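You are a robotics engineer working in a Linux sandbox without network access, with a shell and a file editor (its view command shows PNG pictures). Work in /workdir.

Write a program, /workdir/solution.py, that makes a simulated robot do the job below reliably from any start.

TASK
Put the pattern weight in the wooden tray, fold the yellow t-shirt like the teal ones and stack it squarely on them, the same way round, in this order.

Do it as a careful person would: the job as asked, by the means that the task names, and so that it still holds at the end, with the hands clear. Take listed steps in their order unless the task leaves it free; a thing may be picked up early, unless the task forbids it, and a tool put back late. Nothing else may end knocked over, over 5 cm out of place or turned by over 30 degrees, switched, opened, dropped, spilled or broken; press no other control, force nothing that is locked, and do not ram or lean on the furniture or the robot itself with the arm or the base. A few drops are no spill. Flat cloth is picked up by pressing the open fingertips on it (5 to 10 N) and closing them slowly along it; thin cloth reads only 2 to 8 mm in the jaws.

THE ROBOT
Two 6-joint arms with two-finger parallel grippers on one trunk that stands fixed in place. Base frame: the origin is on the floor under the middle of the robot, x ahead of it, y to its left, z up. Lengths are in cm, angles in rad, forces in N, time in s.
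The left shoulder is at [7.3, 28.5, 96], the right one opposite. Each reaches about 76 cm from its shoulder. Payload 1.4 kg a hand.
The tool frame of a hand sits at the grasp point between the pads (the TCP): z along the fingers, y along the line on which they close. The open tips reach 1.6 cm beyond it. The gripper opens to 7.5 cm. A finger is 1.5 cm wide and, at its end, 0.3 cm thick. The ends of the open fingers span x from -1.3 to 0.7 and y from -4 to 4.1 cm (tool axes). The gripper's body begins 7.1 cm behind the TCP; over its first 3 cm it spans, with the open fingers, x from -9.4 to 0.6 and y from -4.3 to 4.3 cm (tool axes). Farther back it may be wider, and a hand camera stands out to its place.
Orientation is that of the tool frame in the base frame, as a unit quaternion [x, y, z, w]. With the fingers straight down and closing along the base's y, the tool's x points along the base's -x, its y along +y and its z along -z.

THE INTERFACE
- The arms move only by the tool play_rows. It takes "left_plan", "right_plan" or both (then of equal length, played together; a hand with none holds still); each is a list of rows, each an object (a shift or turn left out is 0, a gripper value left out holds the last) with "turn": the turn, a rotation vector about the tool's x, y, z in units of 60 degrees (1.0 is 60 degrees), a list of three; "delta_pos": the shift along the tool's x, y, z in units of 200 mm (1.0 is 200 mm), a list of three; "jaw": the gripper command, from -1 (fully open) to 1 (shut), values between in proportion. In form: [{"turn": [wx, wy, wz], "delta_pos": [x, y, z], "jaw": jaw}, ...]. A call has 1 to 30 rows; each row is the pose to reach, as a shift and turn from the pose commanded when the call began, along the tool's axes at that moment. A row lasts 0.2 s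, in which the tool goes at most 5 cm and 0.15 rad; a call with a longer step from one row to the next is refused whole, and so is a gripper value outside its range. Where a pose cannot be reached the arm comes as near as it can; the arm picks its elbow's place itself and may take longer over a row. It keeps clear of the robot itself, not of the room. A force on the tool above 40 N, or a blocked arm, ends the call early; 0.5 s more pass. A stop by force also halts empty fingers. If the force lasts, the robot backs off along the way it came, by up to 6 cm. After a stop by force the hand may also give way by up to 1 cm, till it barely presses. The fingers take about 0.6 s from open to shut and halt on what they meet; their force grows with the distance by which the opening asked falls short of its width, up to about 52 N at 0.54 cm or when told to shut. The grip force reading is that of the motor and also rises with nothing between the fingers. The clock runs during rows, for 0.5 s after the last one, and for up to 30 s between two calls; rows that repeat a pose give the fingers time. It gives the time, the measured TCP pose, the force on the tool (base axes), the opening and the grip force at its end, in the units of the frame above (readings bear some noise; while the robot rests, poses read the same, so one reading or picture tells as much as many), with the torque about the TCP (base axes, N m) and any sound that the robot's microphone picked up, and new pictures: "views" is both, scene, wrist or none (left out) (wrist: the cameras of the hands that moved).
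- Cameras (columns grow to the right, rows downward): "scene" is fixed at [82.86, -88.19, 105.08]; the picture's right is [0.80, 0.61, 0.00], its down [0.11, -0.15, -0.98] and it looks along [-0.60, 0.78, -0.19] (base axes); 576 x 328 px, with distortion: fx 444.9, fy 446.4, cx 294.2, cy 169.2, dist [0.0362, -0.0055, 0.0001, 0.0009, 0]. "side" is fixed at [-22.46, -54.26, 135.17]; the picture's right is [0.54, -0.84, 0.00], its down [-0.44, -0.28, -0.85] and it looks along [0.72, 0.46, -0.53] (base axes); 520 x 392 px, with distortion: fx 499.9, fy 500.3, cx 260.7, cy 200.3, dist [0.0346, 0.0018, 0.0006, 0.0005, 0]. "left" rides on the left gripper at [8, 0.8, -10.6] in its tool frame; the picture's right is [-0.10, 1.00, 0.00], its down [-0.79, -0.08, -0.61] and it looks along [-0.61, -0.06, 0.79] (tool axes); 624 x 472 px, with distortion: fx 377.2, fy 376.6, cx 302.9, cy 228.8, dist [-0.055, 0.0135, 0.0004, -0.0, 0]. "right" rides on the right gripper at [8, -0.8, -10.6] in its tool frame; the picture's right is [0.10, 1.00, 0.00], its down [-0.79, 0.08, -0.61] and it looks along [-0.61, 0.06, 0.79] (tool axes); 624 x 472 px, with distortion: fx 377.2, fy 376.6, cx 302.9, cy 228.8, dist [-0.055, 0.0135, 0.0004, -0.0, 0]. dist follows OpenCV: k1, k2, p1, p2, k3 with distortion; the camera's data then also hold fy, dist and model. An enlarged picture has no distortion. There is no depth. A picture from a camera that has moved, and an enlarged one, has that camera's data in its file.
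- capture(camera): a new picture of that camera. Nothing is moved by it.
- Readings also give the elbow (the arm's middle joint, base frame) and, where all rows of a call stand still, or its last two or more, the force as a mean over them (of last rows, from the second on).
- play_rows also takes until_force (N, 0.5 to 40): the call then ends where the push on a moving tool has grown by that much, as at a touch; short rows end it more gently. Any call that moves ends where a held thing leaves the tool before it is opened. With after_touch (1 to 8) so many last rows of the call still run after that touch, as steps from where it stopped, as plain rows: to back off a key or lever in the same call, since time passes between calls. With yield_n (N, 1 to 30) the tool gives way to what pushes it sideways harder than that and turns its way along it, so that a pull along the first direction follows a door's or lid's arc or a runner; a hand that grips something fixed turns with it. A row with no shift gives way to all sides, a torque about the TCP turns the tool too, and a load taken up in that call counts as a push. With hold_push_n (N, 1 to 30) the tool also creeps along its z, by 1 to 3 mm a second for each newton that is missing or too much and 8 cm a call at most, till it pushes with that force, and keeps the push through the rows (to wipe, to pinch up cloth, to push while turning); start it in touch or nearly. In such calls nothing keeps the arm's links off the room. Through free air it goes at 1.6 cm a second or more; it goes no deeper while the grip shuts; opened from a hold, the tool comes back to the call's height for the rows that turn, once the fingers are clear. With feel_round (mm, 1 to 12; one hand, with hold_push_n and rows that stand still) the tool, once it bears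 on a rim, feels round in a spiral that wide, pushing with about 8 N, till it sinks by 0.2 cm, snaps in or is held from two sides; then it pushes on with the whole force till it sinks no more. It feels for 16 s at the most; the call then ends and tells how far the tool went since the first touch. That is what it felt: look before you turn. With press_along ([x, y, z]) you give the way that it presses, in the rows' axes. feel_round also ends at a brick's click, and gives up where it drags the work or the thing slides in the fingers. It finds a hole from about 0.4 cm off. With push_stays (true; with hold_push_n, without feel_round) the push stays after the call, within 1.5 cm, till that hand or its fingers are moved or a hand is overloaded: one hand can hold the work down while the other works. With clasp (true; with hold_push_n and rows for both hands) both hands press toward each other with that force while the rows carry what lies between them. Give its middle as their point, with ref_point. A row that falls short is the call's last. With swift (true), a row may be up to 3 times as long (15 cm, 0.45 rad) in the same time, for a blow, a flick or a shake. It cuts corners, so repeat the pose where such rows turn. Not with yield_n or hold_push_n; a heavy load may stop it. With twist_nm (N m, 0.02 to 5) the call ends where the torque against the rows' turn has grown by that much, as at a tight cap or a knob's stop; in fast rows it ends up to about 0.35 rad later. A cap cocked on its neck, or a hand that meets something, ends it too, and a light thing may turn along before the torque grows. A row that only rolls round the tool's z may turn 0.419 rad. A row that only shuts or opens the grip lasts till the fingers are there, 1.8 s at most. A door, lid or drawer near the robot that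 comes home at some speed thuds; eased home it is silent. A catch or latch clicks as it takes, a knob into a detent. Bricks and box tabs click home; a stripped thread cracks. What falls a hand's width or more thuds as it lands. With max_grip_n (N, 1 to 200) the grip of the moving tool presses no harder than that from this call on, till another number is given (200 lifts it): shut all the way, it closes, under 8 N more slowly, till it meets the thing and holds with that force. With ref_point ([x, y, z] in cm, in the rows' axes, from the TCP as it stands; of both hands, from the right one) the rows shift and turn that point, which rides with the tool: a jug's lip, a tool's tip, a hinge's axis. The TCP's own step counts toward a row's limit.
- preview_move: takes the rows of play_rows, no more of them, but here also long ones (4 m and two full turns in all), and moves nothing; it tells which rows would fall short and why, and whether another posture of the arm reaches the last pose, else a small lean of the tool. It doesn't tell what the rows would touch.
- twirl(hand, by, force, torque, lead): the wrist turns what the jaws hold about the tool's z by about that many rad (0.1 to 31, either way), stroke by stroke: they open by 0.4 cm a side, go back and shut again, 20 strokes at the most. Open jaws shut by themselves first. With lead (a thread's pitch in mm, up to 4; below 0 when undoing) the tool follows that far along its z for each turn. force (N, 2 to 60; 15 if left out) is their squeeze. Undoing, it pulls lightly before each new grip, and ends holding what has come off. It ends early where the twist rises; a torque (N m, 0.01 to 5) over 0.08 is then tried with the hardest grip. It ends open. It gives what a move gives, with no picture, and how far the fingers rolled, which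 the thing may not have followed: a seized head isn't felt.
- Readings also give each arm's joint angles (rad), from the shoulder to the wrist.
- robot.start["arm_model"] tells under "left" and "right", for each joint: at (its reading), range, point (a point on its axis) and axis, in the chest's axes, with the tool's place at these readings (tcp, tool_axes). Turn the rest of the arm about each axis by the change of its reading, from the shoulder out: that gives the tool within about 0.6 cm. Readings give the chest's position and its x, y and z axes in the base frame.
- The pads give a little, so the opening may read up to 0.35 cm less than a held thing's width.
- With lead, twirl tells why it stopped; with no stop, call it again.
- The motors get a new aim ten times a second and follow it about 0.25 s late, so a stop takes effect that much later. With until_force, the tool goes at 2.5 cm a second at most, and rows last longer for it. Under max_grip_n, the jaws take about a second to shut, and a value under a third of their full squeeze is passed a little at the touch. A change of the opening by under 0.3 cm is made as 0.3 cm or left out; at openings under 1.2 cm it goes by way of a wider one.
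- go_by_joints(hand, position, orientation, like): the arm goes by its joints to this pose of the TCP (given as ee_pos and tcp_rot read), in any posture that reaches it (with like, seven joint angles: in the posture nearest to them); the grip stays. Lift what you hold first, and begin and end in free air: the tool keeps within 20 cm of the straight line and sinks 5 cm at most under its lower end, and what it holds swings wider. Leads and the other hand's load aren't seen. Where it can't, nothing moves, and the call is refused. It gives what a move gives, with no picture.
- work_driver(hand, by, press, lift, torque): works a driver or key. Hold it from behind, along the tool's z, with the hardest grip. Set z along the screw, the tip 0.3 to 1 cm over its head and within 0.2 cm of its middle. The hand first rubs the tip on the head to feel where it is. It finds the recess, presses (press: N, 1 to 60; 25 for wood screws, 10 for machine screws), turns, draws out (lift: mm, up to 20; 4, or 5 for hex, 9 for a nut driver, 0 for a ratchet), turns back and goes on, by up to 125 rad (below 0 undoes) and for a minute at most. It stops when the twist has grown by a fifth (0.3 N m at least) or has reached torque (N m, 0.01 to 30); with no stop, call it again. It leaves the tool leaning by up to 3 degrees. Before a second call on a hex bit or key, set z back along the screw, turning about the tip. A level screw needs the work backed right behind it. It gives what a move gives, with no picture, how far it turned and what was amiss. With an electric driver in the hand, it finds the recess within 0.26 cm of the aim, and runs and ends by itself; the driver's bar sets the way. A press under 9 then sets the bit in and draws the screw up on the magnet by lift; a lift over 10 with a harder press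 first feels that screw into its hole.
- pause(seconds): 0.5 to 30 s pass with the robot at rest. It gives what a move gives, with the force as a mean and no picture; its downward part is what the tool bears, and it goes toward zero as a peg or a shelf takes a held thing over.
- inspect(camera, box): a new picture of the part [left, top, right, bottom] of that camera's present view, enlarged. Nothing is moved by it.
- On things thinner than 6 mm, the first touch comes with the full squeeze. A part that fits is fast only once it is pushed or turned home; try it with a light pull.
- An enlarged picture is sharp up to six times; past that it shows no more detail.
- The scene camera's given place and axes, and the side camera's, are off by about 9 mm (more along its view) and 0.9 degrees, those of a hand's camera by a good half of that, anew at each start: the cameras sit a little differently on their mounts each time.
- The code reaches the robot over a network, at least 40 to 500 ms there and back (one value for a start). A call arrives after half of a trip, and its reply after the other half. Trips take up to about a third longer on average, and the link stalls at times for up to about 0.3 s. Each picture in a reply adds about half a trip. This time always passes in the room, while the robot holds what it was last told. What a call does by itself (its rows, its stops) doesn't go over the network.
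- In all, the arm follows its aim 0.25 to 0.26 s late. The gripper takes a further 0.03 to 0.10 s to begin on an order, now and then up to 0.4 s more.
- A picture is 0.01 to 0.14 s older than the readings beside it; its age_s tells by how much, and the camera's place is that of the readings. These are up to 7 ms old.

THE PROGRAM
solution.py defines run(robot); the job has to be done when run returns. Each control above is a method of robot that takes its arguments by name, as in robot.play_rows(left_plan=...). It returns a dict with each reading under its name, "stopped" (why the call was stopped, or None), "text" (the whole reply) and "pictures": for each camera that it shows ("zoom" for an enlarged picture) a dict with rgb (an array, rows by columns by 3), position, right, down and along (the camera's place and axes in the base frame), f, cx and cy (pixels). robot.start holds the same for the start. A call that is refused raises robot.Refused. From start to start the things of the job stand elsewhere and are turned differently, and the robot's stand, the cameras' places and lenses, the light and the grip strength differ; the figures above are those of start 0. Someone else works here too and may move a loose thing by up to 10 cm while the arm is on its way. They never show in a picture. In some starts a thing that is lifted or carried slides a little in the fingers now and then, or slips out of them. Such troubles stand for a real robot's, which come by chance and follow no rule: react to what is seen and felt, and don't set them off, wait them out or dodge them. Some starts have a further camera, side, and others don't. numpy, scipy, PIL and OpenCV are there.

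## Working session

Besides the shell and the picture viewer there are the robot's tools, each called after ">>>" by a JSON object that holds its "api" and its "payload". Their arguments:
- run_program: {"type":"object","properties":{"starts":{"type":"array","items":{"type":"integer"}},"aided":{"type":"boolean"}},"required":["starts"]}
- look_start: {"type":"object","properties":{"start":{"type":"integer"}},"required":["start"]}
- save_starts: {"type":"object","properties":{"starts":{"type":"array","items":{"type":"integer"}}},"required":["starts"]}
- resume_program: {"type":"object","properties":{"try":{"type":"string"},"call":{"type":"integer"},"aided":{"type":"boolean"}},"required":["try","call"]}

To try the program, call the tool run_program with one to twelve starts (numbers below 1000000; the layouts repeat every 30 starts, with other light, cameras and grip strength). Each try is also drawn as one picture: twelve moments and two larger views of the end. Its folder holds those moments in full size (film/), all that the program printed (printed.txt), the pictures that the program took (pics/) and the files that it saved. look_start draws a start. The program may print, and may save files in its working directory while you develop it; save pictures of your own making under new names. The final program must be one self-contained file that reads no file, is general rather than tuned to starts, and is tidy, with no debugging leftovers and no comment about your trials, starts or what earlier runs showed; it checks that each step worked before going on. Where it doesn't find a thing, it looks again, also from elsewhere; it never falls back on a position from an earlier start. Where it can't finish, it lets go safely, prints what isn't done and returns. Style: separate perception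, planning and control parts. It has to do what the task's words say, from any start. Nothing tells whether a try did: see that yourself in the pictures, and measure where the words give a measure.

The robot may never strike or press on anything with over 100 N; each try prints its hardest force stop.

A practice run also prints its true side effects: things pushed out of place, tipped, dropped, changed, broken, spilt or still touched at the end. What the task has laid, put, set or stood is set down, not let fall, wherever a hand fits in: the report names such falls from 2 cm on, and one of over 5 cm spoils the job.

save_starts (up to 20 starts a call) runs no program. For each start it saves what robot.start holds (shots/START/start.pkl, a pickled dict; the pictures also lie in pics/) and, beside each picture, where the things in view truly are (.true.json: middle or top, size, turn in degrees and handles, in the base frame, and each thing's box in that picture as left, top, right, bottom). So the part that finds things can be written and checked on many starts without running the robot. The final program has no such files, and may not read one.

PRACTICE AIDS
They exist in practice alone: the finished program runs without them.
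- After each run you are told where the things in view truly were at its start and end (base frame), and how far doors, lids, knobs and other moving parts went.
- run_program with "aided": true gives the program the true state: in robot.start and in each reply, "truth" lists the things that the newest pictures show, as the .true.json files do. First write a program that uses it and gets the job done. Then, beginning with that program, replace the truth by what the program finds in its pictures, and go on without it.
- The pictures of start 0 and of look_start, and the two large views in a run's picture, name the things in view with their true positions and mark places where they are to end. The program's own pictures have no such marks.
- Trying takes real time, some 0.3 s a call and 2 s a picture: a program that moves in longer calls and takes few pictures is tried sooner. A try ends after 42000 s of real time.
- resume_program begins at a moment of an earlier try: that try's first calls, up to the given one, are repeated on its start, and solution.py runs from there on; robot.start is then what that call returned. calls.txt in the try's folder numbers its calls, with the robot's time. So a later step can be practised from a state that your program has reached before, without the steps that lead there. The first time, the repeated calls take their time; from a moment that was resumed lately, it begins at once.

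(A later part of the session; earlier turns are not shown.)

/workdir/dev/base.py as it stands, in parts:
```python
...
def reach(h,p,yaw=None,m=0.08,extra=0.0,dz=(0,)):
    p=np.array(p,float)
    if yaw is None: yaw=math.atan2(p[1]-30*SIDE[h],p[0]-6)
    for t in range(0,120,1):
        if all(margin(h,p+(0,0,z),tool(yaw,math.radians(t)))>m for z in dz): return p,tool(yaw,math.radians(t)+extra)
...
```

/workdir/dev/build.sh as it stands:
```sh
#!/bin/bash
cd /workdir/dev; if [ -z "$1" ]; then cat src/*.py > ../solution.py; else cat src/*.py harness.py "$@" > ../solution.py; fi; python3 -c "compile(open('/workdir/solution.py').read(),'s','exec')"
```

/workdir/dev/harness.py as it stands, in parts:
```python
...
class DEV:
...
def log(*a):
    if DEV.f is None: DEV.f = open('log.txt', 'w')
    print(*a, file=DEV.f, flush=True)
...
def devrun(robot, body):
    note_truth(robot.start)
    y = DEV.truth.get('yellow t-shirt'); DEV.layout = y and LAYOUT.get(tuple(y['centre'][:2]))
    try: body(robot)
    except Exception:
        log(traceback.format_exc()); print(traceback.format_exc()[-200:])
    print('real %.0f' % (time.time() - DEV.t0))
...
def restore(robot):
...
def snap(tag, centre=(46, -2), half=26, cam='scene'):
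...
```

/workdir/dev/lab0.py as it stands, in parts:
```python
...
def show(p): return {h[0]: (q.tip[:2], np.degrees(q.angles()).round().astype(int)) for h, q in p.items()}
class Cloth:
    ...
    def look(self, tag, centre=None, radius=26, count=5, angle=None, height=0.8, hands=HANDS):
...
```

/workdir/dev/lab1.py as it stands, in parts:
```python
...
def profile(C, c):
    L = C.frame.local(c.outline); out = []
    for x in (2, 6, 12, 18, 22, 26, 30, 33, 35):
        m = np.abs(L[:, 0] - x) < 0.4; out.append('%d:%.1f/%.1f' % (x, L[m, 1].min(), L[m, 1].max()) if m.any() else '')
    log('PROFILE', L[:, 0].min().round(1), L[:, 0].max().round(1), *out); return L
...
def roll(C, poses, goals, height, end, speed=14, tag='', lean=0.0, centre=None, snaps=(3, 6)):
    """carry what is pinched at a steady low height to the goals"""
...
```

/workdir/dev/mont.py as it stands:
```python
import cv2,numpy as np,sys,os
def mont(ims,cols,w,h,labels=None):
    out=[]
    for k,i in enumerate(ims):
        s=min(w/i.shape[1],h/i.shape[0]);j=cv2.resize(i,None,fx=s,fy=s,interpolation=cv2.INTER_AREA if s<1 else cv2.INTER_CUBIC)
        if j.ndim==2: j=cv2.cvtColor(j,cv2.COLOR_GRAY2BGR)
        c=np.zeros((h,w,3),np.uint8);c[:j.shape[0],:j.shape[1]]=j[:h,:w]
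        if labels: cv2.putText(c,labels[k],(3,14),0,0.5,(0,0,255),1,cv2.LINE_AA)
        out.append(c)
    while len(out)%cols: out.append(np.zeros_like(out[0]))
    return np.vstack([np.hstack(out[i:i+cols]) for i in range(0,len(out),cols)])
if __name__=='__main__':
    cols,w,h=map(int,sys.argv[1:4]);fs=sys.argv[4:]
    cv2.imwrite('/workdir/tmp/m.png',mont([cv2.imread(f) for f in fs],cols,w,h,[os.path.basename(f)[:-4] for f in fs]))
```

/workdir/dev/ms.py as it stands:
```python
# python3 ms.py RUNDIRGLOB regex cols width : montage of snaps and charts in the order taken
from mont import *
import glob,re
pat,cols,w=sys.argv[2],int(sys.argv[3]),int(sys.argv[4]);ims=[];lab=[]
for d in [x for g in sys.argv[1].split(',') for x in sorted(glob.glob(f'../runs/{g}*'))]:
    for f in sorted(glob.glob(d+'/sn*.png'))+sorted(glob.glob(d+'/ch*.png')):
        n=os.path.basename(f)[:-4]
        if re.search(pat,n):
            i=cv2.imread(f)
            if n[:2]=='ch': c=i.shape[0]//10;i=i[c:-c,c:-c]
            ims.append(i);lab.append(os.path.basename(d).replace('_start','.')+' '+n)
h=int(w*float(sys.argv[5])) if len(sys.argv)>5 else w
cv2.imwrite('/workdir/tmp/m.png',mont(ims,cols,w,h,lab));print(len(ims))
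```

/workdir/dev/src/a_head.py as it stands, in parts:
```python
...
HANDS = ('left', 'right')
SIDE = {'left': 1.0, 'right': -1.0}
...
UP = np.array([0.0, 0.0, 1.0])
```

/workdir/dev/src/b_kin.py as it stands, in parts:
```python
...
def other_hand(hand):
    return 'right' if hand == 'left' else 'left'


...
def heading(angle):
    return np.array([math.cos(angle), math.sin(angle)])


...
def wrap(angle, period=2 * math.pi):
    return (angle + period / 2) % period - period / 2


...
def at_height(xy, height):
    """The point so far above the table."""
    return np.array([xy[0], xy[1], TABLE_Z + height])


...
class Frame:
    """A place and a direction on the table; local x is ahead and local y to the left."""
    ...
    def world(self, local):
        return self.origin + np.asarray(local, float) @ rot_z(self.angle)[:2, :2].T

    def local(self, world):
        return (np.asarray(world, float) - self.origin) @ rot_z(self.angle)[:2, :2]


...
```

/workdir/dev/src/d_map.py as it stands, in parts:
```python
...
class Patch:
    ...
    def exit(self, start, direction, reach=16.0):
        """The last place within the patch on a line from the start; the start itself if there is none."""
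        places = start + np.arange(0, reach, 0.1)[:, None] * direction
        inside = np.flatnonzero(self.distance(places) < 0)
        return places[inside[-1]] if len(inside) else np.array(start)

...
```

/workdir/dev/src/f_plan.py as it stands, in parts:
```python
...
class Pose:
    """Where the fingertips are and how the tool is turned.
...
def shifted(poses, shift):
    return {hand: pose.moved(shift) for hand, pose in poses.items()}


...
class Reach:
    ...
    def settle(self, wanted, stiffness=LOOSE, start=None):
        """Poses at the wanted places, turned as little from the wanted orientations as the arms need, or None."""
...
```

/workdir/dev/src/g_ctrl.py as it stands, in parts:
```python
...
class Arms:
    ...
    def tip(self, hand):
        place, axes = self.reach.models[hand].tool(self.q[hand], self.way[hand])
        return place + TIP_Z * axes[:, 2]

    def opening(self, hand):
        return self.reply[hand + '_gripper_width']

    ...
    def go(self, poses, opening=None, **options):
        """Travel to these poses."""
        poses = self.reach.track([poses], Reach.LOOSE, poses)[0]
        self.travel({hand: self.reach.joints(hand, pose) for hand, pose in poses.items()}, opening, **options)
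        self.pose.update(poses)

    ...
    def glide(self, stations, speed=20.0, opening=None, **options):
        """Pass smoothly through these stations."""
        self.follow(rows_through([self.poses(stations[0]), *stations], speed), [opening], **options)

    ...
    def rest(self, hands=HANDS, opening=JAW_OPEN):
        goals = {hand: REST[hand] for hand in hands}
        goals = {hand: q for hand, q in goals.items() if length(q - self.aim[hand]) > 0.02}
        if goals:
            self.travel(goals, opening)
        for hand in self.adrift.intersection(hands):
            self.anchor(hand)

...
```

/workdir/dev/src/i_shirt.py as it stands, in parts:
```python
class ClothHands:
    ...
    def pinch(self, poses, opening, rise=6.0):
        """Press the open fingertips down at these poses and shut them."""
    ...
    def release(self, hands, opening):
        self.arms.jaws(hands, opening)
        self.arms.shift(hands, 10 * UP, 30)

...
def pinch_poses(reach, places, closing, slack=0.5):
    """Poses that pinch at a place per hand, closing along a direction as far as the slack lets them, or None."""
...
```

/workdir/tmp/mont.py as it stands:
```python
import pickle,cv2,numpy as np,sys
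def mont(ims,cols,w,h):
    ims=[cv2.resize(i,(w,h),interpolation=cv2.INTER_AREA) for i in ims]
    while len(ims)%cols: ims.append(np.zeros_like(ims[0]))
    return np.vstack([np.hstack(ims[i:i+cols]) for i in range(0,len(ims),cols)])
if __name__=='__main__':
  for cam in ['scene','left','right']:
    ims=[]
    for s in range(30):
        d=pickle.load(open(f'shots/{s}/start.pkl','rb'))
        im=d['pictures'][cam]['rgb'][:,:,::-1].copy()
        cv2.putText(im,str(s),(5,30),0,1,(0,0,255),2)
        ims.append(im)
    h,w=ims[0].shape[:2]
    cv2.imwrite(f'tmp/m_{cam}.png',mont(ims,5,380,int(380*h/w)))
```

View /workdir/tmp/m.png

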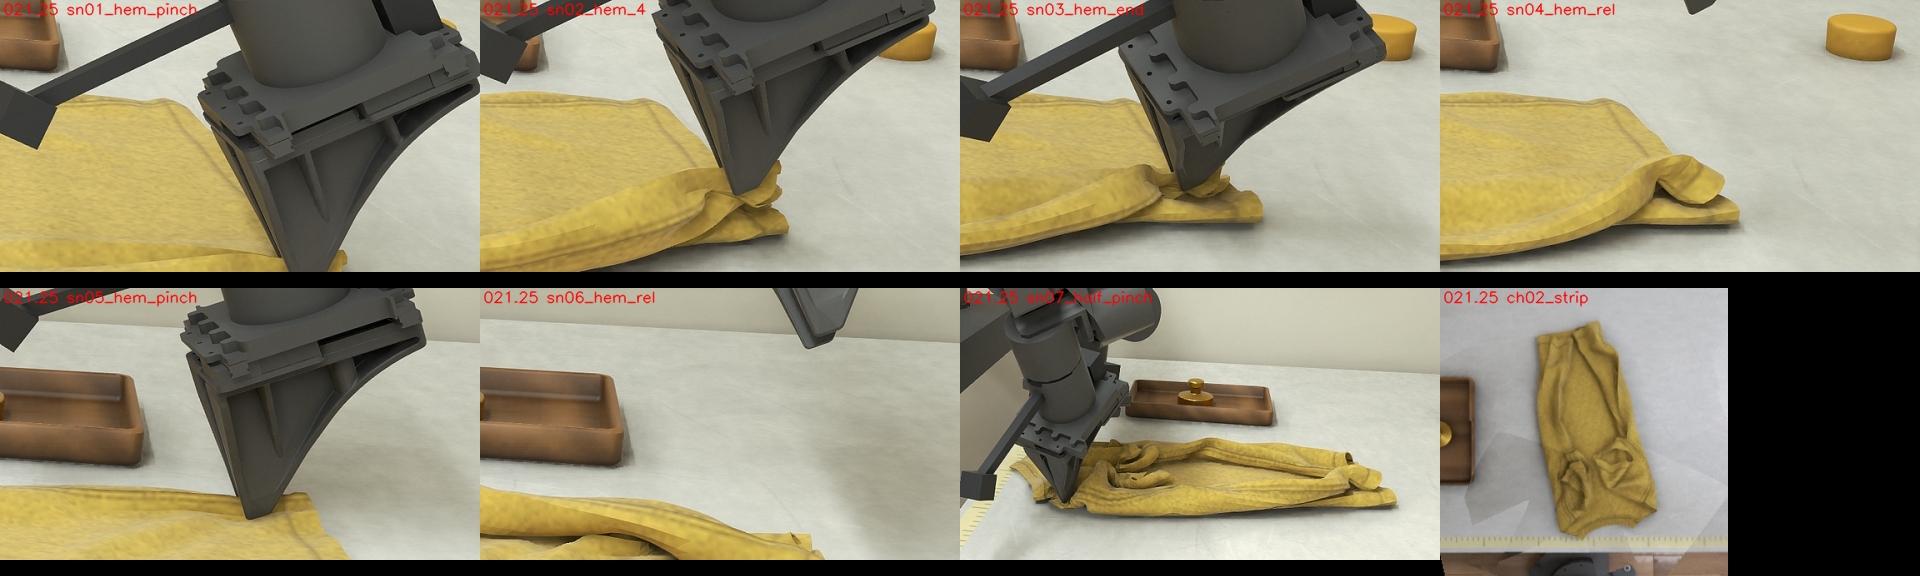

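```bash
cd /workdir/dev; tail -22 ../runs/021_start25/log.txt | head -12 | cut -c1-200; tail -12 ../runs/021_start25/calls.txt; python3 mont.py 1 900 520 ../runs/021_start25/sn07*.png
```

```text
  File "solution.py", line 1863, in body
    roll(C, poses, {h: F.world((2.0, F.local(p.tip[:2])[1])) for h, p in poses.items()}, 5.5, 2.5, tag='half')
    ~~~~^^^^^^^^^^^^^^^^^^^^^^^^^^^^^^^^^^^^^^^^^^^^^^^^^^^^^^^^^^^^^^^^^^^^^^^^^^^^^^^^^^^^^^^^^^^^^^^^^^^^^^
  File "solution.py", line 1846, in roll
    arms.glide(st[k:n], speed); k = n; snap(f'{tag}_{n}', *(centre or ()))
    ~~~~~~~~~~^^^^^^^^^^^^^^^^
  File "solution.py", line 1236, in glide
    self.follow(rows_through([self.poses(stations[0]), *stations], speed), [opening], **options)
    ~~~~~~~~~~~^^^^^^^^^^^^^^^^^^^^^^^^^^^^^^^^^^^^^^^^^^^^^^^^^^^^^^^^^^^^^^^^^^^^^^^^^^^^^^^^^
  File "solution.py", line 1231, in follow
    self.play({hand: [self.reach.joints(hand, poses[hand]) for poses in track] for hand in rows[0]}, openings, **options)
    ~~~~~~~~~^^^^^^^^^^^^^^^^^^^^^^^^^^^^^^^^^^^^^^^^^^^^^^^^^^^^^^^^^^^^^^^^^^^^^^^^^^^^^^^^^^^^^^^^^^^^^^^^^^^^^^^^^^^^
182 445.7 s play_rows
183 448.3 s play_rows
184 449.4 s play_rows
185 450.6 s play_rows
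186 453.7 s play_rows
187 458.5 s play_rows
188 460.6 s play_rows
189 463.7 s play_rows
190 466.0 s play_rows
191 468.1 s play_rows
192 468.2 s inspect
193 470.7 s play_rows
```

View /workdir/tmp/m.png

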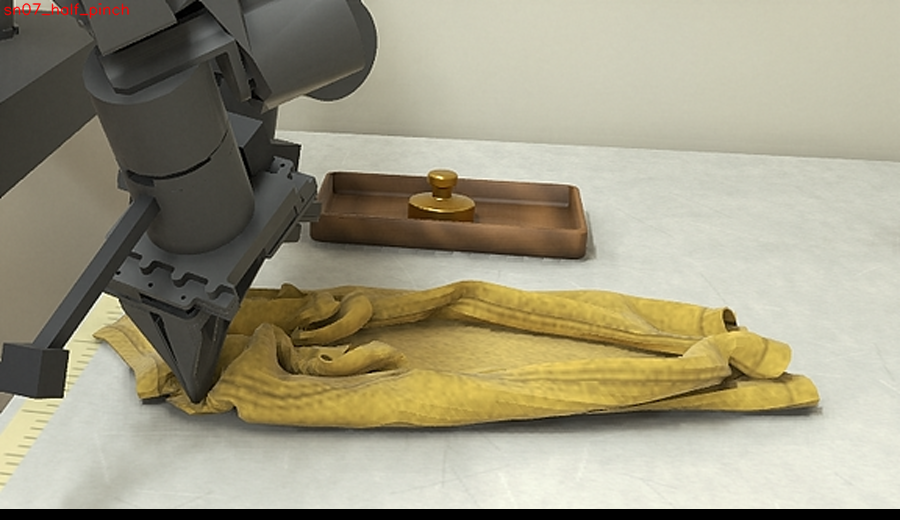

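```bash
cd /workdir/dev; cat > l1.py <<'E'
def body(robot):
    b = restore(robot); C = Cloth(b, {}); F = C.frame = Frame(np.array([62., -0.7]), 3.3336); X, Y = heading(F.angle), heading(F.angle + math.pi / 2)
    c = C.look('strip', count=2); w = 3.0
    pts = {h: c.exit(F.world((26, s * 7.2)), X, 24) - 0.9 * X for h, s in (('right', 1), ('left', -1))}
    poses = pinch_poses(C.reach, pts, F.angle + math.pi / 2, 2.0); log('TAKE', pts, show(poses))
    C.H.pinch(poses, w); snap('half_pinch', (32, -6), 14); log('HELD', [C.arms.opening(h) for h in HANDS])
    roll(C, poses, {h: F.world((2.0, F.local(p.tip[:2])[1])) for h, p in poses.items()}, 5.5, 2.5, tag='half', snaps=(2, 4, 6))
    C.H.release(HANDS, 2.5); snap('half_rel', (54, -3), 16)
    c = C.look('half', F.world((9, 0)), 14, 3, height=2.5); profile(C, c)
def run(robot): devrun(robot, body)
E
./build.sh st/017_25.py lab0.py lab1.py l1.py; cat > rep.sh <<'E'
cd /workdir/dev; python3 ms.py $1 "${2:-.}" ${3:-4} ${4:-480} ${5:-0.6}; head -1 ../runs/$1*/log.txt | cut -c1-30;  grep -h "PROFILE\|SEE\|TAKE\|HELD\|LAID\|LOOK\|MARK\|rror\|Blocked\|NOTE" ../runs/$1*/log.txt | cut -c1-200
E
chmod +x rep.sh
```

```text
(no output)
```

>>> {"api": "resume_program", "payload": {"try": "021_start25", "call": 188, "aided": true}}

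```text
start 25: the program ran to its end; ended at 506 s after 25 calls; force stops 0; side effects: none; picture: runs/022_start25/film.png
truly, at the start (base frame, cm): pattern weight middle [36.4, -32.6, 75.8], turned -33.0 degrees; wooden tray top [45.0, 22.5, 74.5], turned 90.0 degrees; yellow t-shirt middle [53.9, -4.4, 76.4], its own corners (two of the hem, then the upper outer ends) [[52.1, -2.3, 74.2], [47.7, 1.9, 74.3], [49.7, 2.9, 74.4], [59.7, -8.7, 74.1]], the middle of its top edge [54.0, 7.6, 74.2], 26% lying open; wooden tray middle [45.0, 22.5, 75.1], turned -90.0 degrees
truly, at the end (base frame, cm): pattern weight middle [44.5, 22.8, 76.3], turned 52.0 degrees; wooden tray top [45.0, 22.5, 74.5], turned 90.0 degrees; yellow t-shirt middle [58.0, -1.5, 75.9], its own corners (two of the hem, then the upper outer ends) [[63.9, -0.3, 75.1], [63.9, -5.3, 75.3], [58.5, -2.9, 75.5], [58.9, 3.3, 76.1]], the middle of its top edge [58.3, -1.8, 76.9], 25% lying open; wooden tray middle [45.0, 22.5, 75.1], turned -90.0 degrees; folded teal t-shirt middle [57.0, -53.0, 77.0], turned -91.0 degrees
real 374
```

```bash
/workdir/dev/rep.sh 022
```

```text
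8
1 t463 +2.3 R235 body/restore/
LOOK strip (0.5, 4.0) -147 area 567 score 0 Frame(origin=array([62. , -0.7]), angle=3.3336)
TAKE {'right': array([ 30.2, -14.2]), 'left': array([26.7, -0.2])} {'r': (array([ 30.2, -14.2]), array([ 5,  0, -5])), 'l': (array([26.7, -0.2]), array([18, -9,  5]))}
HELD [0.3, 0.34]
LOOK half (0.25, 6.1) -30 area 262 score 0 Frame(origin=array([62. , -0.7]), angle=3.3336)
PROFILE -2.7 13.1 2:-9.8/8.3 6:-10.1/8.2 12:-8.8/8.1      
```

View /workdir/tmp/m.png

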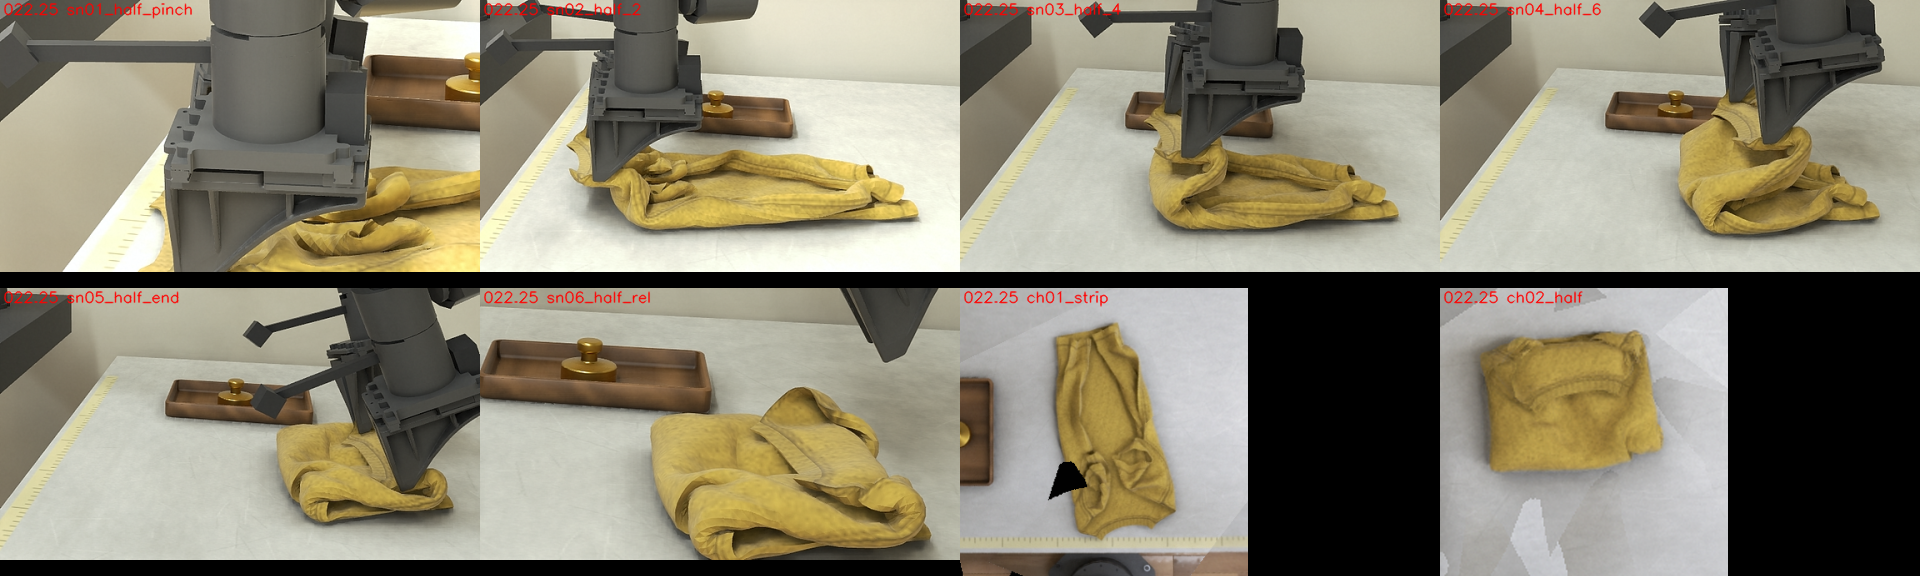

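```bash
cd /workdir/dev; cat >> lab1.py <<'E'
def sweep(C, hand, path, tilt=0.5, speed=10, yaw=None, opening=0.0):
    st = [{hand: Pose(at_height(C.frame.world(p[:2]), p[2]), wrap(C.frame.angle + math.pi) if yaw is None else yaw, tilt)} for p in path]
    C.arms.rest([other_hand(hand)]); C.arms.go(shifted(st[0], 5 * UP), opening, settle=1); C.arms.glide(st[:1], 10); C.arms.glide(st[1:], speed, settle=1)
E
cat > l1.py <<'E'
def body(robot):
    b = restore(robot); C = Cloth(b, {}); F = C.frame = Frame(np.array([62., -0.7]), 3.3336); X, Y = heading(F.angle), heading(F.angle + math.pi / 2)
    c = C.look('strip', count=2); w = 3.0
    pts = {h: c.exit(F.world((26, s * 6.6)), X, 24) - 1.6 * X for h, s in (('right', 1), ('left', -1))}
    want = {h: Pose(at_height(p, 0), wrap(F.angle + math.pi) - SIDE[h] * math.pi / 2, 0.3) for h, p in pts.items()}
    poses = C.reach.settle(want, np.array([4.0, 0.7, 8.0])); log('TAKE', pts, show(poses))
    C.H.pinch(poses, w); snap('half_pinch', (32, -6), 14); log('HELD', [C.arms.opening(h) for h in HANDS])
    roll(C, poses, {h: F.world((1.5, F.local(p.tip[:2])[1])) for h, p in poses.items()}, 6.5, 3.0, tag='half', snaps=(2, 4, 6)); log('NOTE', show(C.arms.pose))
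    C.H.release(HANDS, 2.5); snap('half_rel', (54, -3), 16)
    c = C.look('half', F.world((9, 0)), 14, 3, height=2.5); profile(C, c); log('MARK', DEV.n)
def run(robot): devrun(robot, body)
E
./build.sh st/017_25.py lab0.py lab1.py l1.py
```

```text
(no output)
```

>>> {"api": "resume_program", "payload": {"try": "021_start25", "call": 188, "aided": true}}

```text
start 25: the program ran to its end; ended at 505 s after 25 calls; force stops 0; side effects: none; picture: runs/023_start25/film.png
truly, at the start (base frame, cm): pattern weight middle [36.4, -32.6, 75.8], turned -33.0 degrees; wooden tray top [45.0, 22.5, 74.5], turned 90.0 degrees; yellow t-shirt middle [53.9, -4.4, 76.4], its own corners (two of the hem, then the upper outer ends) [[52.1, -2.3, 74.2], [47.7, 1.9, 74.3], [49.7, 2.9, 74.4], [59.7, -8.7, 74.1]], the middle of its top edge [54.0, 7.6, 74.2], 26% lying open; wooden tray middle [45.0, 22.5, 75.1], turned -90.0 degrees
truly, at the end (base frame, cm): pattern weight middle [44.5, 22.8, 76.3], turned 52.0 degrees; wooden tray top [45.0, 22.5, 74.5], turned 90.0 degrees; yellow t-shirt middle [55.5, -2.9, 75.7], its own corners (two of the hem, then the upper outer ends) [[62.8, -0.3, 75.6], [63.7, -5.2, 75.7], [56.3, -5.2, 74.8], [53.4, -0.8, 75.4]], the middle of its top edge [63.7, 0.0, 75.9], 26% lying open; wooden tray middle [45.0, 22.5, 75.1], turned -90.0 degrees; folded teal t-shirt middle [57.0, -53.0, 77.0], turned -91.0 degrees
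real 159
```

```bash
/workdir/dev/rep.sh 023
```

```text
8
1 t463 +2.3 R3 body/restore/an
LOOK strip (0.5, 4.0) -147 area 564 score 0 Frame(origin=array([62. , -0.7]), angle=3.3336)
TAKE {'right': array([ 30.5, -13.6]), 'left': array([27.4, -0.7])} {'r': (array([ 30.5, -13.6]), array([101,  22,   0])), 'l': (array([27.4, -0.7]), array([-79,  20,   0]))}
HELD [0.29, 0.3]
NOTE {'l': (array([59.3,  5.5]), array([-77,  27,  -4])), 'r': (array([61.8, -7.5]), array([93, 30, 12]))}
LOOK half (0.26, 5.1) -40 area 278 score 0 Frame(origin=array([62. , -0.7]), angle=3.3336)
PROFILE -2.8 16.2 2:-8.6/7.6 6:-8.3/8.5 12:-8.2/9.2      
MARK 18
```

View /workdir/tmp/m.png

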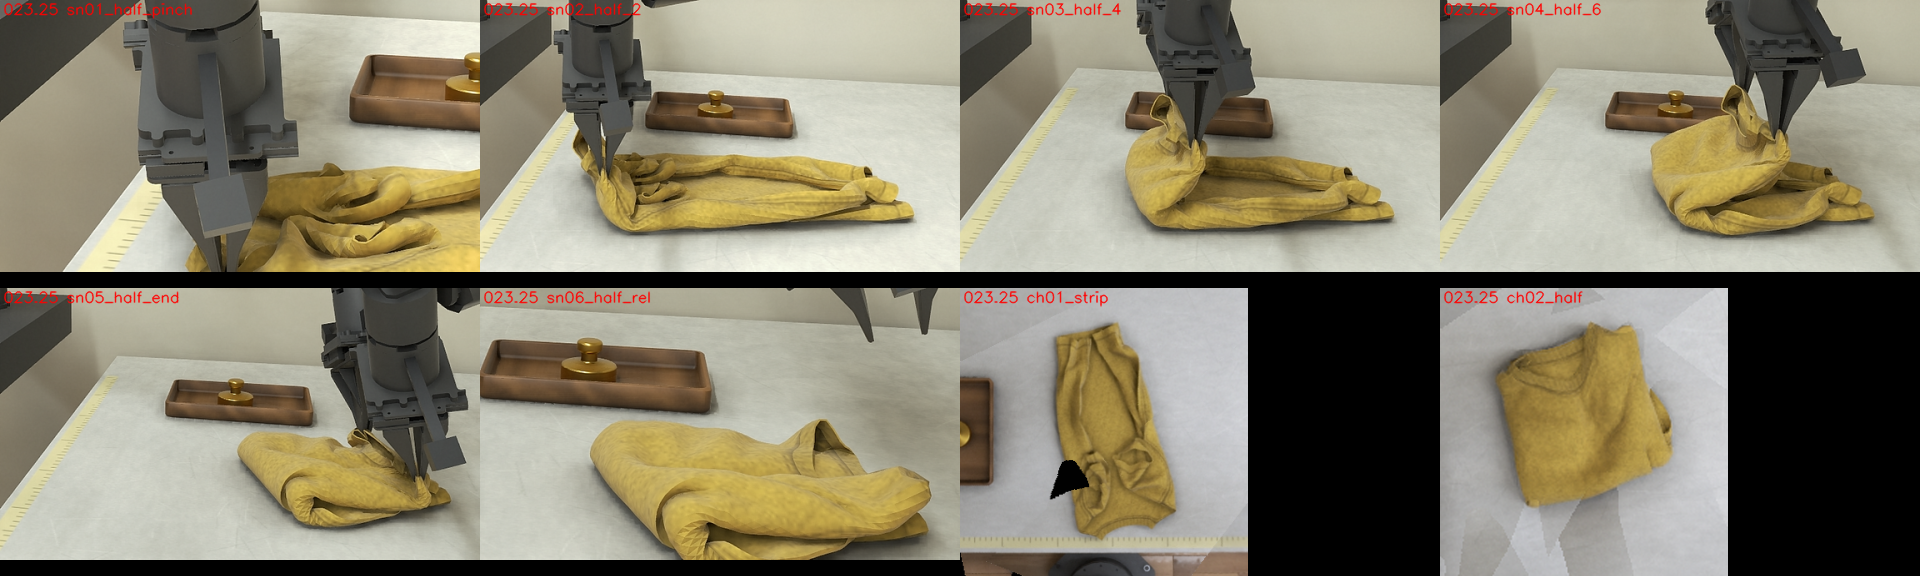

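```bash
cd /workdir/dev; ls -la . src st; wc -l src/* *.py; cat build.sh; cat src/a_*.py src/b_kin.py
```

```text
.:
total 316
drwxr-xr-x 5 agent agent  4096 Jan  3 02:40 .
drwxr-xr-x 8 agent agent  4096 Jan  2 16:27 ..
-rw-r--r-- 1 agent agent   864 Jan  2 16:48 a1.py
-rw-r--r-- 1 agent agent   527 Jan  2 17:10 a2.py
-rw-r--r-- 1 agent agent  1420 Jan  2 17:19 a3.py
-rw-r--r-- 1 agent agent  2653 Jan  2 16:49 ba0.py
-rw-r--r-- 1 agent agent  2043 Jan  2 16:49 ba1.py
-rw-r--r-- 1 agent agent  2958 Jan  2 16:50 ba2.py
-rw-r--r-- 1 agent agent  3947 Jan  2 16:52 ba3.py
-rw-r--r-- 1 agent agent  8982 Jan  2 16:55 base.py
-rwxr-xr-x 1 agent agent   206 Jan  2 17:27 build.sh
-rw-r--r-- 1 agent agent  1049 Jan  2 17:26 c1.py
-rw-r--r-- 1 agent agent  1215 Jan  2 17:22 c2.py
-rw-r--r-- 1 agent agent  2178 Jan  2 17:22 c3.py
-rw-r--r-- 1 agent agent  1445 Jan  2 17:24 c4.py
-rw-r--r-- 1 agent agent   768 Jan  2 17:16 chk.py
-rw-r--r-- 1 agent agent  1958 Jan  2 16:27 e1.py
-rw-r--r-- 1 agent agent  1785 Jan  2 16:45 e2.py
-rw-r--r-- 1 agent agent  4346 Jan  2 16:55 e3.py
-rw-r--r-- 1 agent agent  1670 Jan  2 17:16 e4.py
-rw-r--r-- 1 agent agent   227 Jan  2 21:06 ed.py
-rw-r--r-- 1 agent agent  3297 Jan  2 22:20 fake.py
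-rw-r--r-- 1 agent agent  5391 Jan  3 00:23 harness.py
-rw-r--r-- 1 agent agent   773 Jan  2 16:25 kin0.py
-rw-r--r-- 1 agent agent   977 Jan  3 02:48 l1.py
-rw-r--r-- 1 agent agent 12684 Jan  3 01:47 lab0.py
-rw-r--r-- 1 agent agent  6824 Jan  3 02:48 lab1.py
-rw-r--r-- 1 agent agent  1027 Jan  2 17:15 lay.py
-rw-r--r-- 1 agent agent   897 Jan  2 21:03 ld.py
-rw-r--r-- 1 agent agent   278 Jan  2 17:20 lib.py
-rw-r--r-- 1 agent agent  1060 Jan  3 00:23 mkstate.py
-rw-r--r-- 1 agent agent   556 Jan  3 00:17 mm.py
-rw-r--r-- 1 agent agent   809 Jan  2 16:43 mont.py
-rw-r--r-- 1 agent agent   731 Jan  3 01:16 ms.py
-rw-r--r-- 1 agent agent  1394 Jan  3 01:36 mt.py
-rw-r--r-- 1 agent agent  1250 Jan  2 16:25 ortho.py
-rw-r--r-- 1 agent agent   534 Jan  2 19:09 p1.py
-rw-r--r-- 1 agent agent   459 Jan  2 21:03 p2.py
-rwxr-xr-x 1 agent agent   224 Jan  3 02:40 rep.sh
-rw-r--r-- 1 agent agent   906 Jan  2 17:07 show.py
drwxr-xr-x 2 agent agent  4096 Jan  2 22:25 src
drwxr-xr-x 2 agent agent  4096 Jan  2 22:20 src_v1
drwxr-xr-x 2 agent agent  4096 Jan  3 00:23 st
-rw-r--r-- 1 agent agent  1246 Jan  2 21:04 sv.py
-rw-r--r-- 1 agent agent   560 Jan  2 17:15 sv0.py
-rw-r--r-- 1 agent agent  2609 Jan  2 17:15 sv1.py
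-rw-r--r-- 1 agent agent  1064 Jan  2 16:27 t0.py
-rw-r--r-- 1 agent agent   523 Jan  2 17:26 t1.py
-rw-r--r-- 1 agent agent   466 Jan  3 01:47 t10.py
-rw-r--r-- 1 agent agent   552 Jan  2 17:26 t2.py
-rw-r--r-- 1 agent agent  1073 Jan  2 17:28 t3.py
-rw-r--r-- 1 agent agent   835 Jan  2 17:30 t4.py
-rw-r--r-- 1 agent agent   565 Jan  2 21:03 t5.py
-rw-r--r-- 1 agent agent   641 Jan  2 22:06 t6.py
-rw-r--r-- 1 agent agent   850 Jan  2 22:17 t7.py
-rw-r--r-- 1 agent agent  1264 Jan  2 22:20 t8.py
-rw-r--r-- 1 agent agent  1211 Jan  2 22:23 t9.py
-rw-r--r-- 1 agent agent   163 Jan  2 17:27 x1.py
-rw-r--r-- 1 agent agent  6163 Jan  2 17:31 x2.py
-rw-r--r-- 1 agent agent  1177 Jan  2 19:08 x3.py
-rw-r--r-- 1 agent agent 12797 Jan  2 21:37 x4.py
-rw-r--r-- 1 agent agent  1185 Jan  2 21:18 x5.py
-rw-r--r-- 1 agent agent  3081 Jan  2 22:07 x6.py
-rw-r--r-- 1 agent agent 15620 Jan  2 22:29 x7.py

src:
total 104
drwxr-xr-x 2 agent agent  4096 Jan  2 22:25 .
drwxr-xr-x 5 agent agent  4096 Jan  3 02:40 ..
-rw-r--r-- 1 agent agent   576 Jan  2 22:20 a_head.py
-rw-r--r-- 1 agent agent  6150 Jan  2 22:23 b_kin.py
-rw-r--r-- 1 agent agent  8544 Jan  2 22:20 c_calib.py
-rw-r--r-- 1 agent agent 13181 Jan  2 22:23 d_map.py
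-rw-r--r-- 1 agent agent  3084 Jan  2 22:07 e_shirt.py
-rw-r--r-- 1 agent agent 14822 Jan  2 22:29 f_plan.py
-rw-r--r-- 1 agent agent  6269 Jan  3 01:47 f_push.py
-rw-r--r-- 1 agent agent  8194 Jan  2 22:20 g_ctrl.py
-rw-r--r-- 1 agent agent  9155 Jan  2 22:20 h_job.py
-rw-r--r-- 1 agent agent  3746 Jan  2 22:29 i_shirt.py

st:
total 32
drwxr-xr-x 2 agent agent 4096 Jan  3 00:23 .
drwxr-xr-x 5 agent agent 4096 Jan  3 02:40 ..
-rw-r--r-- 1 agent agent 9212 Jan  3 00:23 017_10.py
-rw-r--r-- 1 agent agent 9320 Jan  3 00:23 017_25.py
    18 src/a_head.py
   170 src/b_kin.py
   169 src/c_calib.py
   290 src/d_map.py
    55 src/e_shirt.py
   287 src/f_plan.py
   105 src/f_push.py
   159 src/g_ctrl.py
   196 src/h_job.py
    77 src/i_shirt.py
    20 a1.py
    12 a2.py
    26 a3.py
    53 ba0.py
    39 ba1.py
    47 ba2.py
    58 ba3.py
   145 base.py
    22 c1.py
    22 c2.py
    24 c3.py
    21 c4.py
    16 chk.py
    35 e1.py
    37 e2.py
    92 e3.py
    35 e4.py
     4 ed.py
    50 fake.py
    78 harness.py
    18 kin0.py
    11 l1.py
   166 lab0.py
    79 lab1.py
    20 lay.py
    14 ld.py
     5 lib.py
    13 mkstate.py
     9 mm.py
    14 mont.py
    13 ms.py
    16 mt.py
    25 ortho.py
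    11 p1.py
    10 p2.py
    18 show.py
    23 sv.py
    12 sv0.py
    40 sv1.py
    24 t0.py
     8 t1.py
     6 t10.py
    11 t2.py
    19 t3.py
    11 t4.py
    11 t5.py
    12 t6.py
    16 t7.py
    24 t8.py
    18 t9.py
     4 x1.py
   102 x2.py
    20 x3.py
   162 x4.py
    16 x5.py
    40 x6.py
   203 x7.py
  3586 total
#!/bin/bash
cd /workdir/dev; if [ -z "$1" ]; then cat src/*.py > ../solution.py; else cat src/*.py harness.py "$@" > ../solution.py; fi; python3 -c "compile(open('/workdir/solution.py').read(),'s','exec')"
"""Put the pattern weight in its tray, fold the yellow t-shirt and stack it on the teal ones.

Parts: geometry, perception (calibration, table map, things, shirt), planning, control and the job.
Lengths are in cm, angles in rad, and places in the robot's base frame.
"""
import itertools
import math
from dataclasses import dataclass

import cv2
import numpy as np
from scipy import interpolate, ndimage, optimize, sparse
from scipy.spatial.transform import Rotation

HANDS = ('left', 'right')
SIDE = {'left': 1.0, 'right': -1.0}
TABLE_Z = 74.0
UP = np.array([0.0, 0.0, 1.0])


# ======================================================================================
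# Geometry and arm kinematics
# ======================================================================================

SHOULDER = {hand: np.array([6.0, 30.0 * SIDE[hand], 96.0]) for hand in HANDS}
UPPER_ARM, FOREARM, WRIST = 26.4, (24.5, 6.0), 7.4
WRIST_TO_TCP = np.array([4.4, 0.0, 16.63])
LEAST_BEND = 0.25
JOINT_LOW = np.array([-2.58, -1.535, math.atan2(FOREARM[1], FOREARM[0]) + LEAST_BEND, -1.535, -1.535, -2.059])
JOINT_HIGH = np.array([2.58, 2.059, 3.054, 1.535, 1.535, 2.059])
TOOL_AT_ZERO = np.array([[0.0, 0.0, 1.0], [0.0, 1.0, 0.0], [-1.0, 0.0, 0.0]])
TOOL_DOWN = np.diag([-1.0, 1.0, -1.0])
PLATE_FRONT, PLATE_TOP = 17.0, 90.0
TIP_Z = 1.6
JAW_OPEN = 7.5


def other_hand(hand):
    return 'right' if hand == 'left' else 'left'


def rot_x(a):
    c, s = math.cos(a), math.sin(a)
    return np.array([[1, 0, 0], [0, c, -s], [0, s, c]])


def rot_y(a):
    c, s = math.cos(a), math.sin(a)
    return np.array([[c, 0, s], [0, 1, 0], [-s, 0, c]])


def rot_z(a):
    c, s = math.cos(a), math.sin(a)
    return np.array([[c, -s, 0], [s, c, 0], [0, 0, 1]])


def rot_vec(vector):
    return cv2.Rodrigues(np.asarray(vector, float))[0]


def turn_between(first, second):
    """The rotation vector from one orientation to another, in the axes of the first."""
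    return Rotation.from_matrix(first.T @ second).as_rotvec()


def heading(angle):
    return np.array([math.cos(angle), math.sin(angle)])


def headings(angles):
    return np.stack([np.cos(angles), np.sin(angles)], -1)


def bearing(vector):
    return math.atan2(vector[1], vector[0])


def length(vector):
    return float(np.linalg.norm(vector))


def unit(vector):
    return np.asarray(vector, float) / max(length(vector), 1e-9)


def wrap(angle, period=2 * math.pi):
    return (angle + period / 2) % period - period / 2


def ease(s):
    return s * s * (3 - 2 * s)


def at_height(xy, height):
    """The point so far above the table."""
    return np.array([xy[0], xy[1], TABLE_Z + height])


@dataclass
class Frame:
    """A place and a direction on the table; local x is ahead and local y to the left."""
    origin: np.ndarray
    angle: float

    def world(self, local):
        return self.origin + np.asarray(local, float) @ rot_z(self.angle)[:2, :2].T

    def local(self, world):
        return (np.asarray(world, float) - self.origin) @ rot_z(self.angle)[:2, :2]


def arm_points(hand, q):
    """Tool place and axes, and the shoulder, elbow, forearm end and wrist, at joint angles q."""
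    base = rot_z(q[0])
    shoulder = SHOULDER[hand] + 2.0 * base[:, 0]
    elbow = shoulder + UPPER_ARM * (base @ rot_y(q[1]))[:, 2]
    forearm_end = elbow + base @ rot_y(q[1] + q[2] - math.pi / 2) @ (FOREARM[0], 0, FOREARM[1])
    pitched = base @ rot_y(q[1] + q[2] + q[3] - math.pi / 2)
    wrist = forearm_end + WRIST * pitched[:, 0]
    axes = pitched @ rot_z(q[4]) @ rot_x(q[5]) @ TOOL_AT_ZERO
    return wrist + axes @ WRIST_TO_TCP, axes, np.array([shoulder, elbow, forearm_end, wrist])


def forward(hand, q):
    return arm_points(hand, q)[:2]


def inverse(hand, place, axes):
    """Joint angles for a tool pose; where it is too far away, the elbow's lies beyond its limit."""
    wrist = place - axes @ WRIST_TO_TCP - SHOULDER[hand]
    azimuth = bearing(wrist)
    hand_turn = rot_z(-azimuth) @ axes @ TOOL_AT_ZERO.T
    pitch = math.atan2(-hand_turn[2, 0], hand_turn[0, 0])
    out = math.hypot(wrist[0], wrist[1]) - 2.0 - WRIST * math.cos(pitch)
    up = wrist[2] + WRIST * math.sin(pitch)
    forearm = math.hypot(*FOREARM)
    cosine = (out * out + up * up - UPPER_ARM ** 2 - forearm ** 2) / (2 * UPPER_ARM * forearm)
    bend = math.acos(min(max(cosine, -1.0), math.cos(LEAST_BEND)))
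    lift = math.atan2(out, up) - math.atan2(forearm * math.sin(bend), UPPER_ARM + forearm * math.cos(bend))
    elbow = bend + bearing(FOREARM)
    return np.array([azimuth, lift, elbow - 3 * max(cosine - math.cos(LEAST_BEND), 0), pitch - lift - elbow + math.pi / 2,
                     math.asin(min(1.0, max(-1.0, hand_turn[1, 0]))),
                     math.atan2(-hand_turn[1, 2], hand_turn[1, 1])])


def joint_margins(q):
    return np.minimum(q - JOINT_LOW, JOINT_HIGH - q)


def read_joints(reply, hand):
    j, side = reply[hand + '_joint angles'], SIDE[hand]
    return np.array([-side * j[0], j[1], j[3], j[4], side * (j[5] - math.pi / 2), -side * j[6]])


LINK_SHARES = np.array([np.interp([0, 0.25, 0.5, 0.75, 1, 1.2, 1.4, 1.6, 1.8, 2, 3], range(4), joint) for joint in np.eye(4)]).T
TOOL_BALLS = np.array([[0, 0, -0.5], [-1.5, 0, -4], [-4.4, 0, -9], [-4.4, 2, -8], [-4.4, -2, -8], [2, 0, -12], [8, 0, -11]])
BALL_RADII = np.array([5.0] * 10 + [4.5] + [1.8, 3.5, 5.0, 3.5, 3.5, 2.5, 3.0])
KEPT_FREE = np.concatenate([[7.0] * 9, [8.3, 7.4], BALL_RADII[11:]])


def arm_balls(hand, q):
    """Centres of balls that cover the arm, its gripper and its camera."""
    place, axes, joints = arm_points(hand, q)
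    return np.concatenate([LINK_SHARES @ joints, place + TOOL_BALLS @ axes.T])


def ball_gaps(left, right):
    """Distances between two arms' balls beyond what the robot itself keeps free."""
    return np.linalg.norm(left[:, None] - right, axis=2) - KEPT_FREE[:, None] - KEPT_FREE


def arm_gap(joints):
    return float(ball_gaps(*(arm_balls(hand, joints[hand]) for hand in HANDS)).min())


def body_gap(balls):
    """The free distance between an arm, from its forearm's end on, and the robot's mounting plate and pedestals."""
    centres, radii = balls[9:], BALL_RADII[9:]
    plate = np.maximum(centres[:, 0] - PLATE_FRONT, centres[:, 2] - PLATE_TOP) - radii
    plate[-1] = max(plate[-1], min(centres[-1, 2] - 88.5, centres[-1, 0] - 15.0))
    beside = np.hypot(centres[:, 0] - SHOULDER['left'][0], np.abs(centres[:, 1]) - SHOULDER['left'][1])
    pedestals = np.maximum(beside - 6.5, centres[:, 2] - 103.0) - radii
    return float(min(plate.min(), pedestals.min()))


def lowest_point(balls, first=0):
    """The height above the table of the lowest ball from this one on."""
    return float((balls[first:, 2] - BALL_RADII[first:]).min()) - TABLE_Z
```

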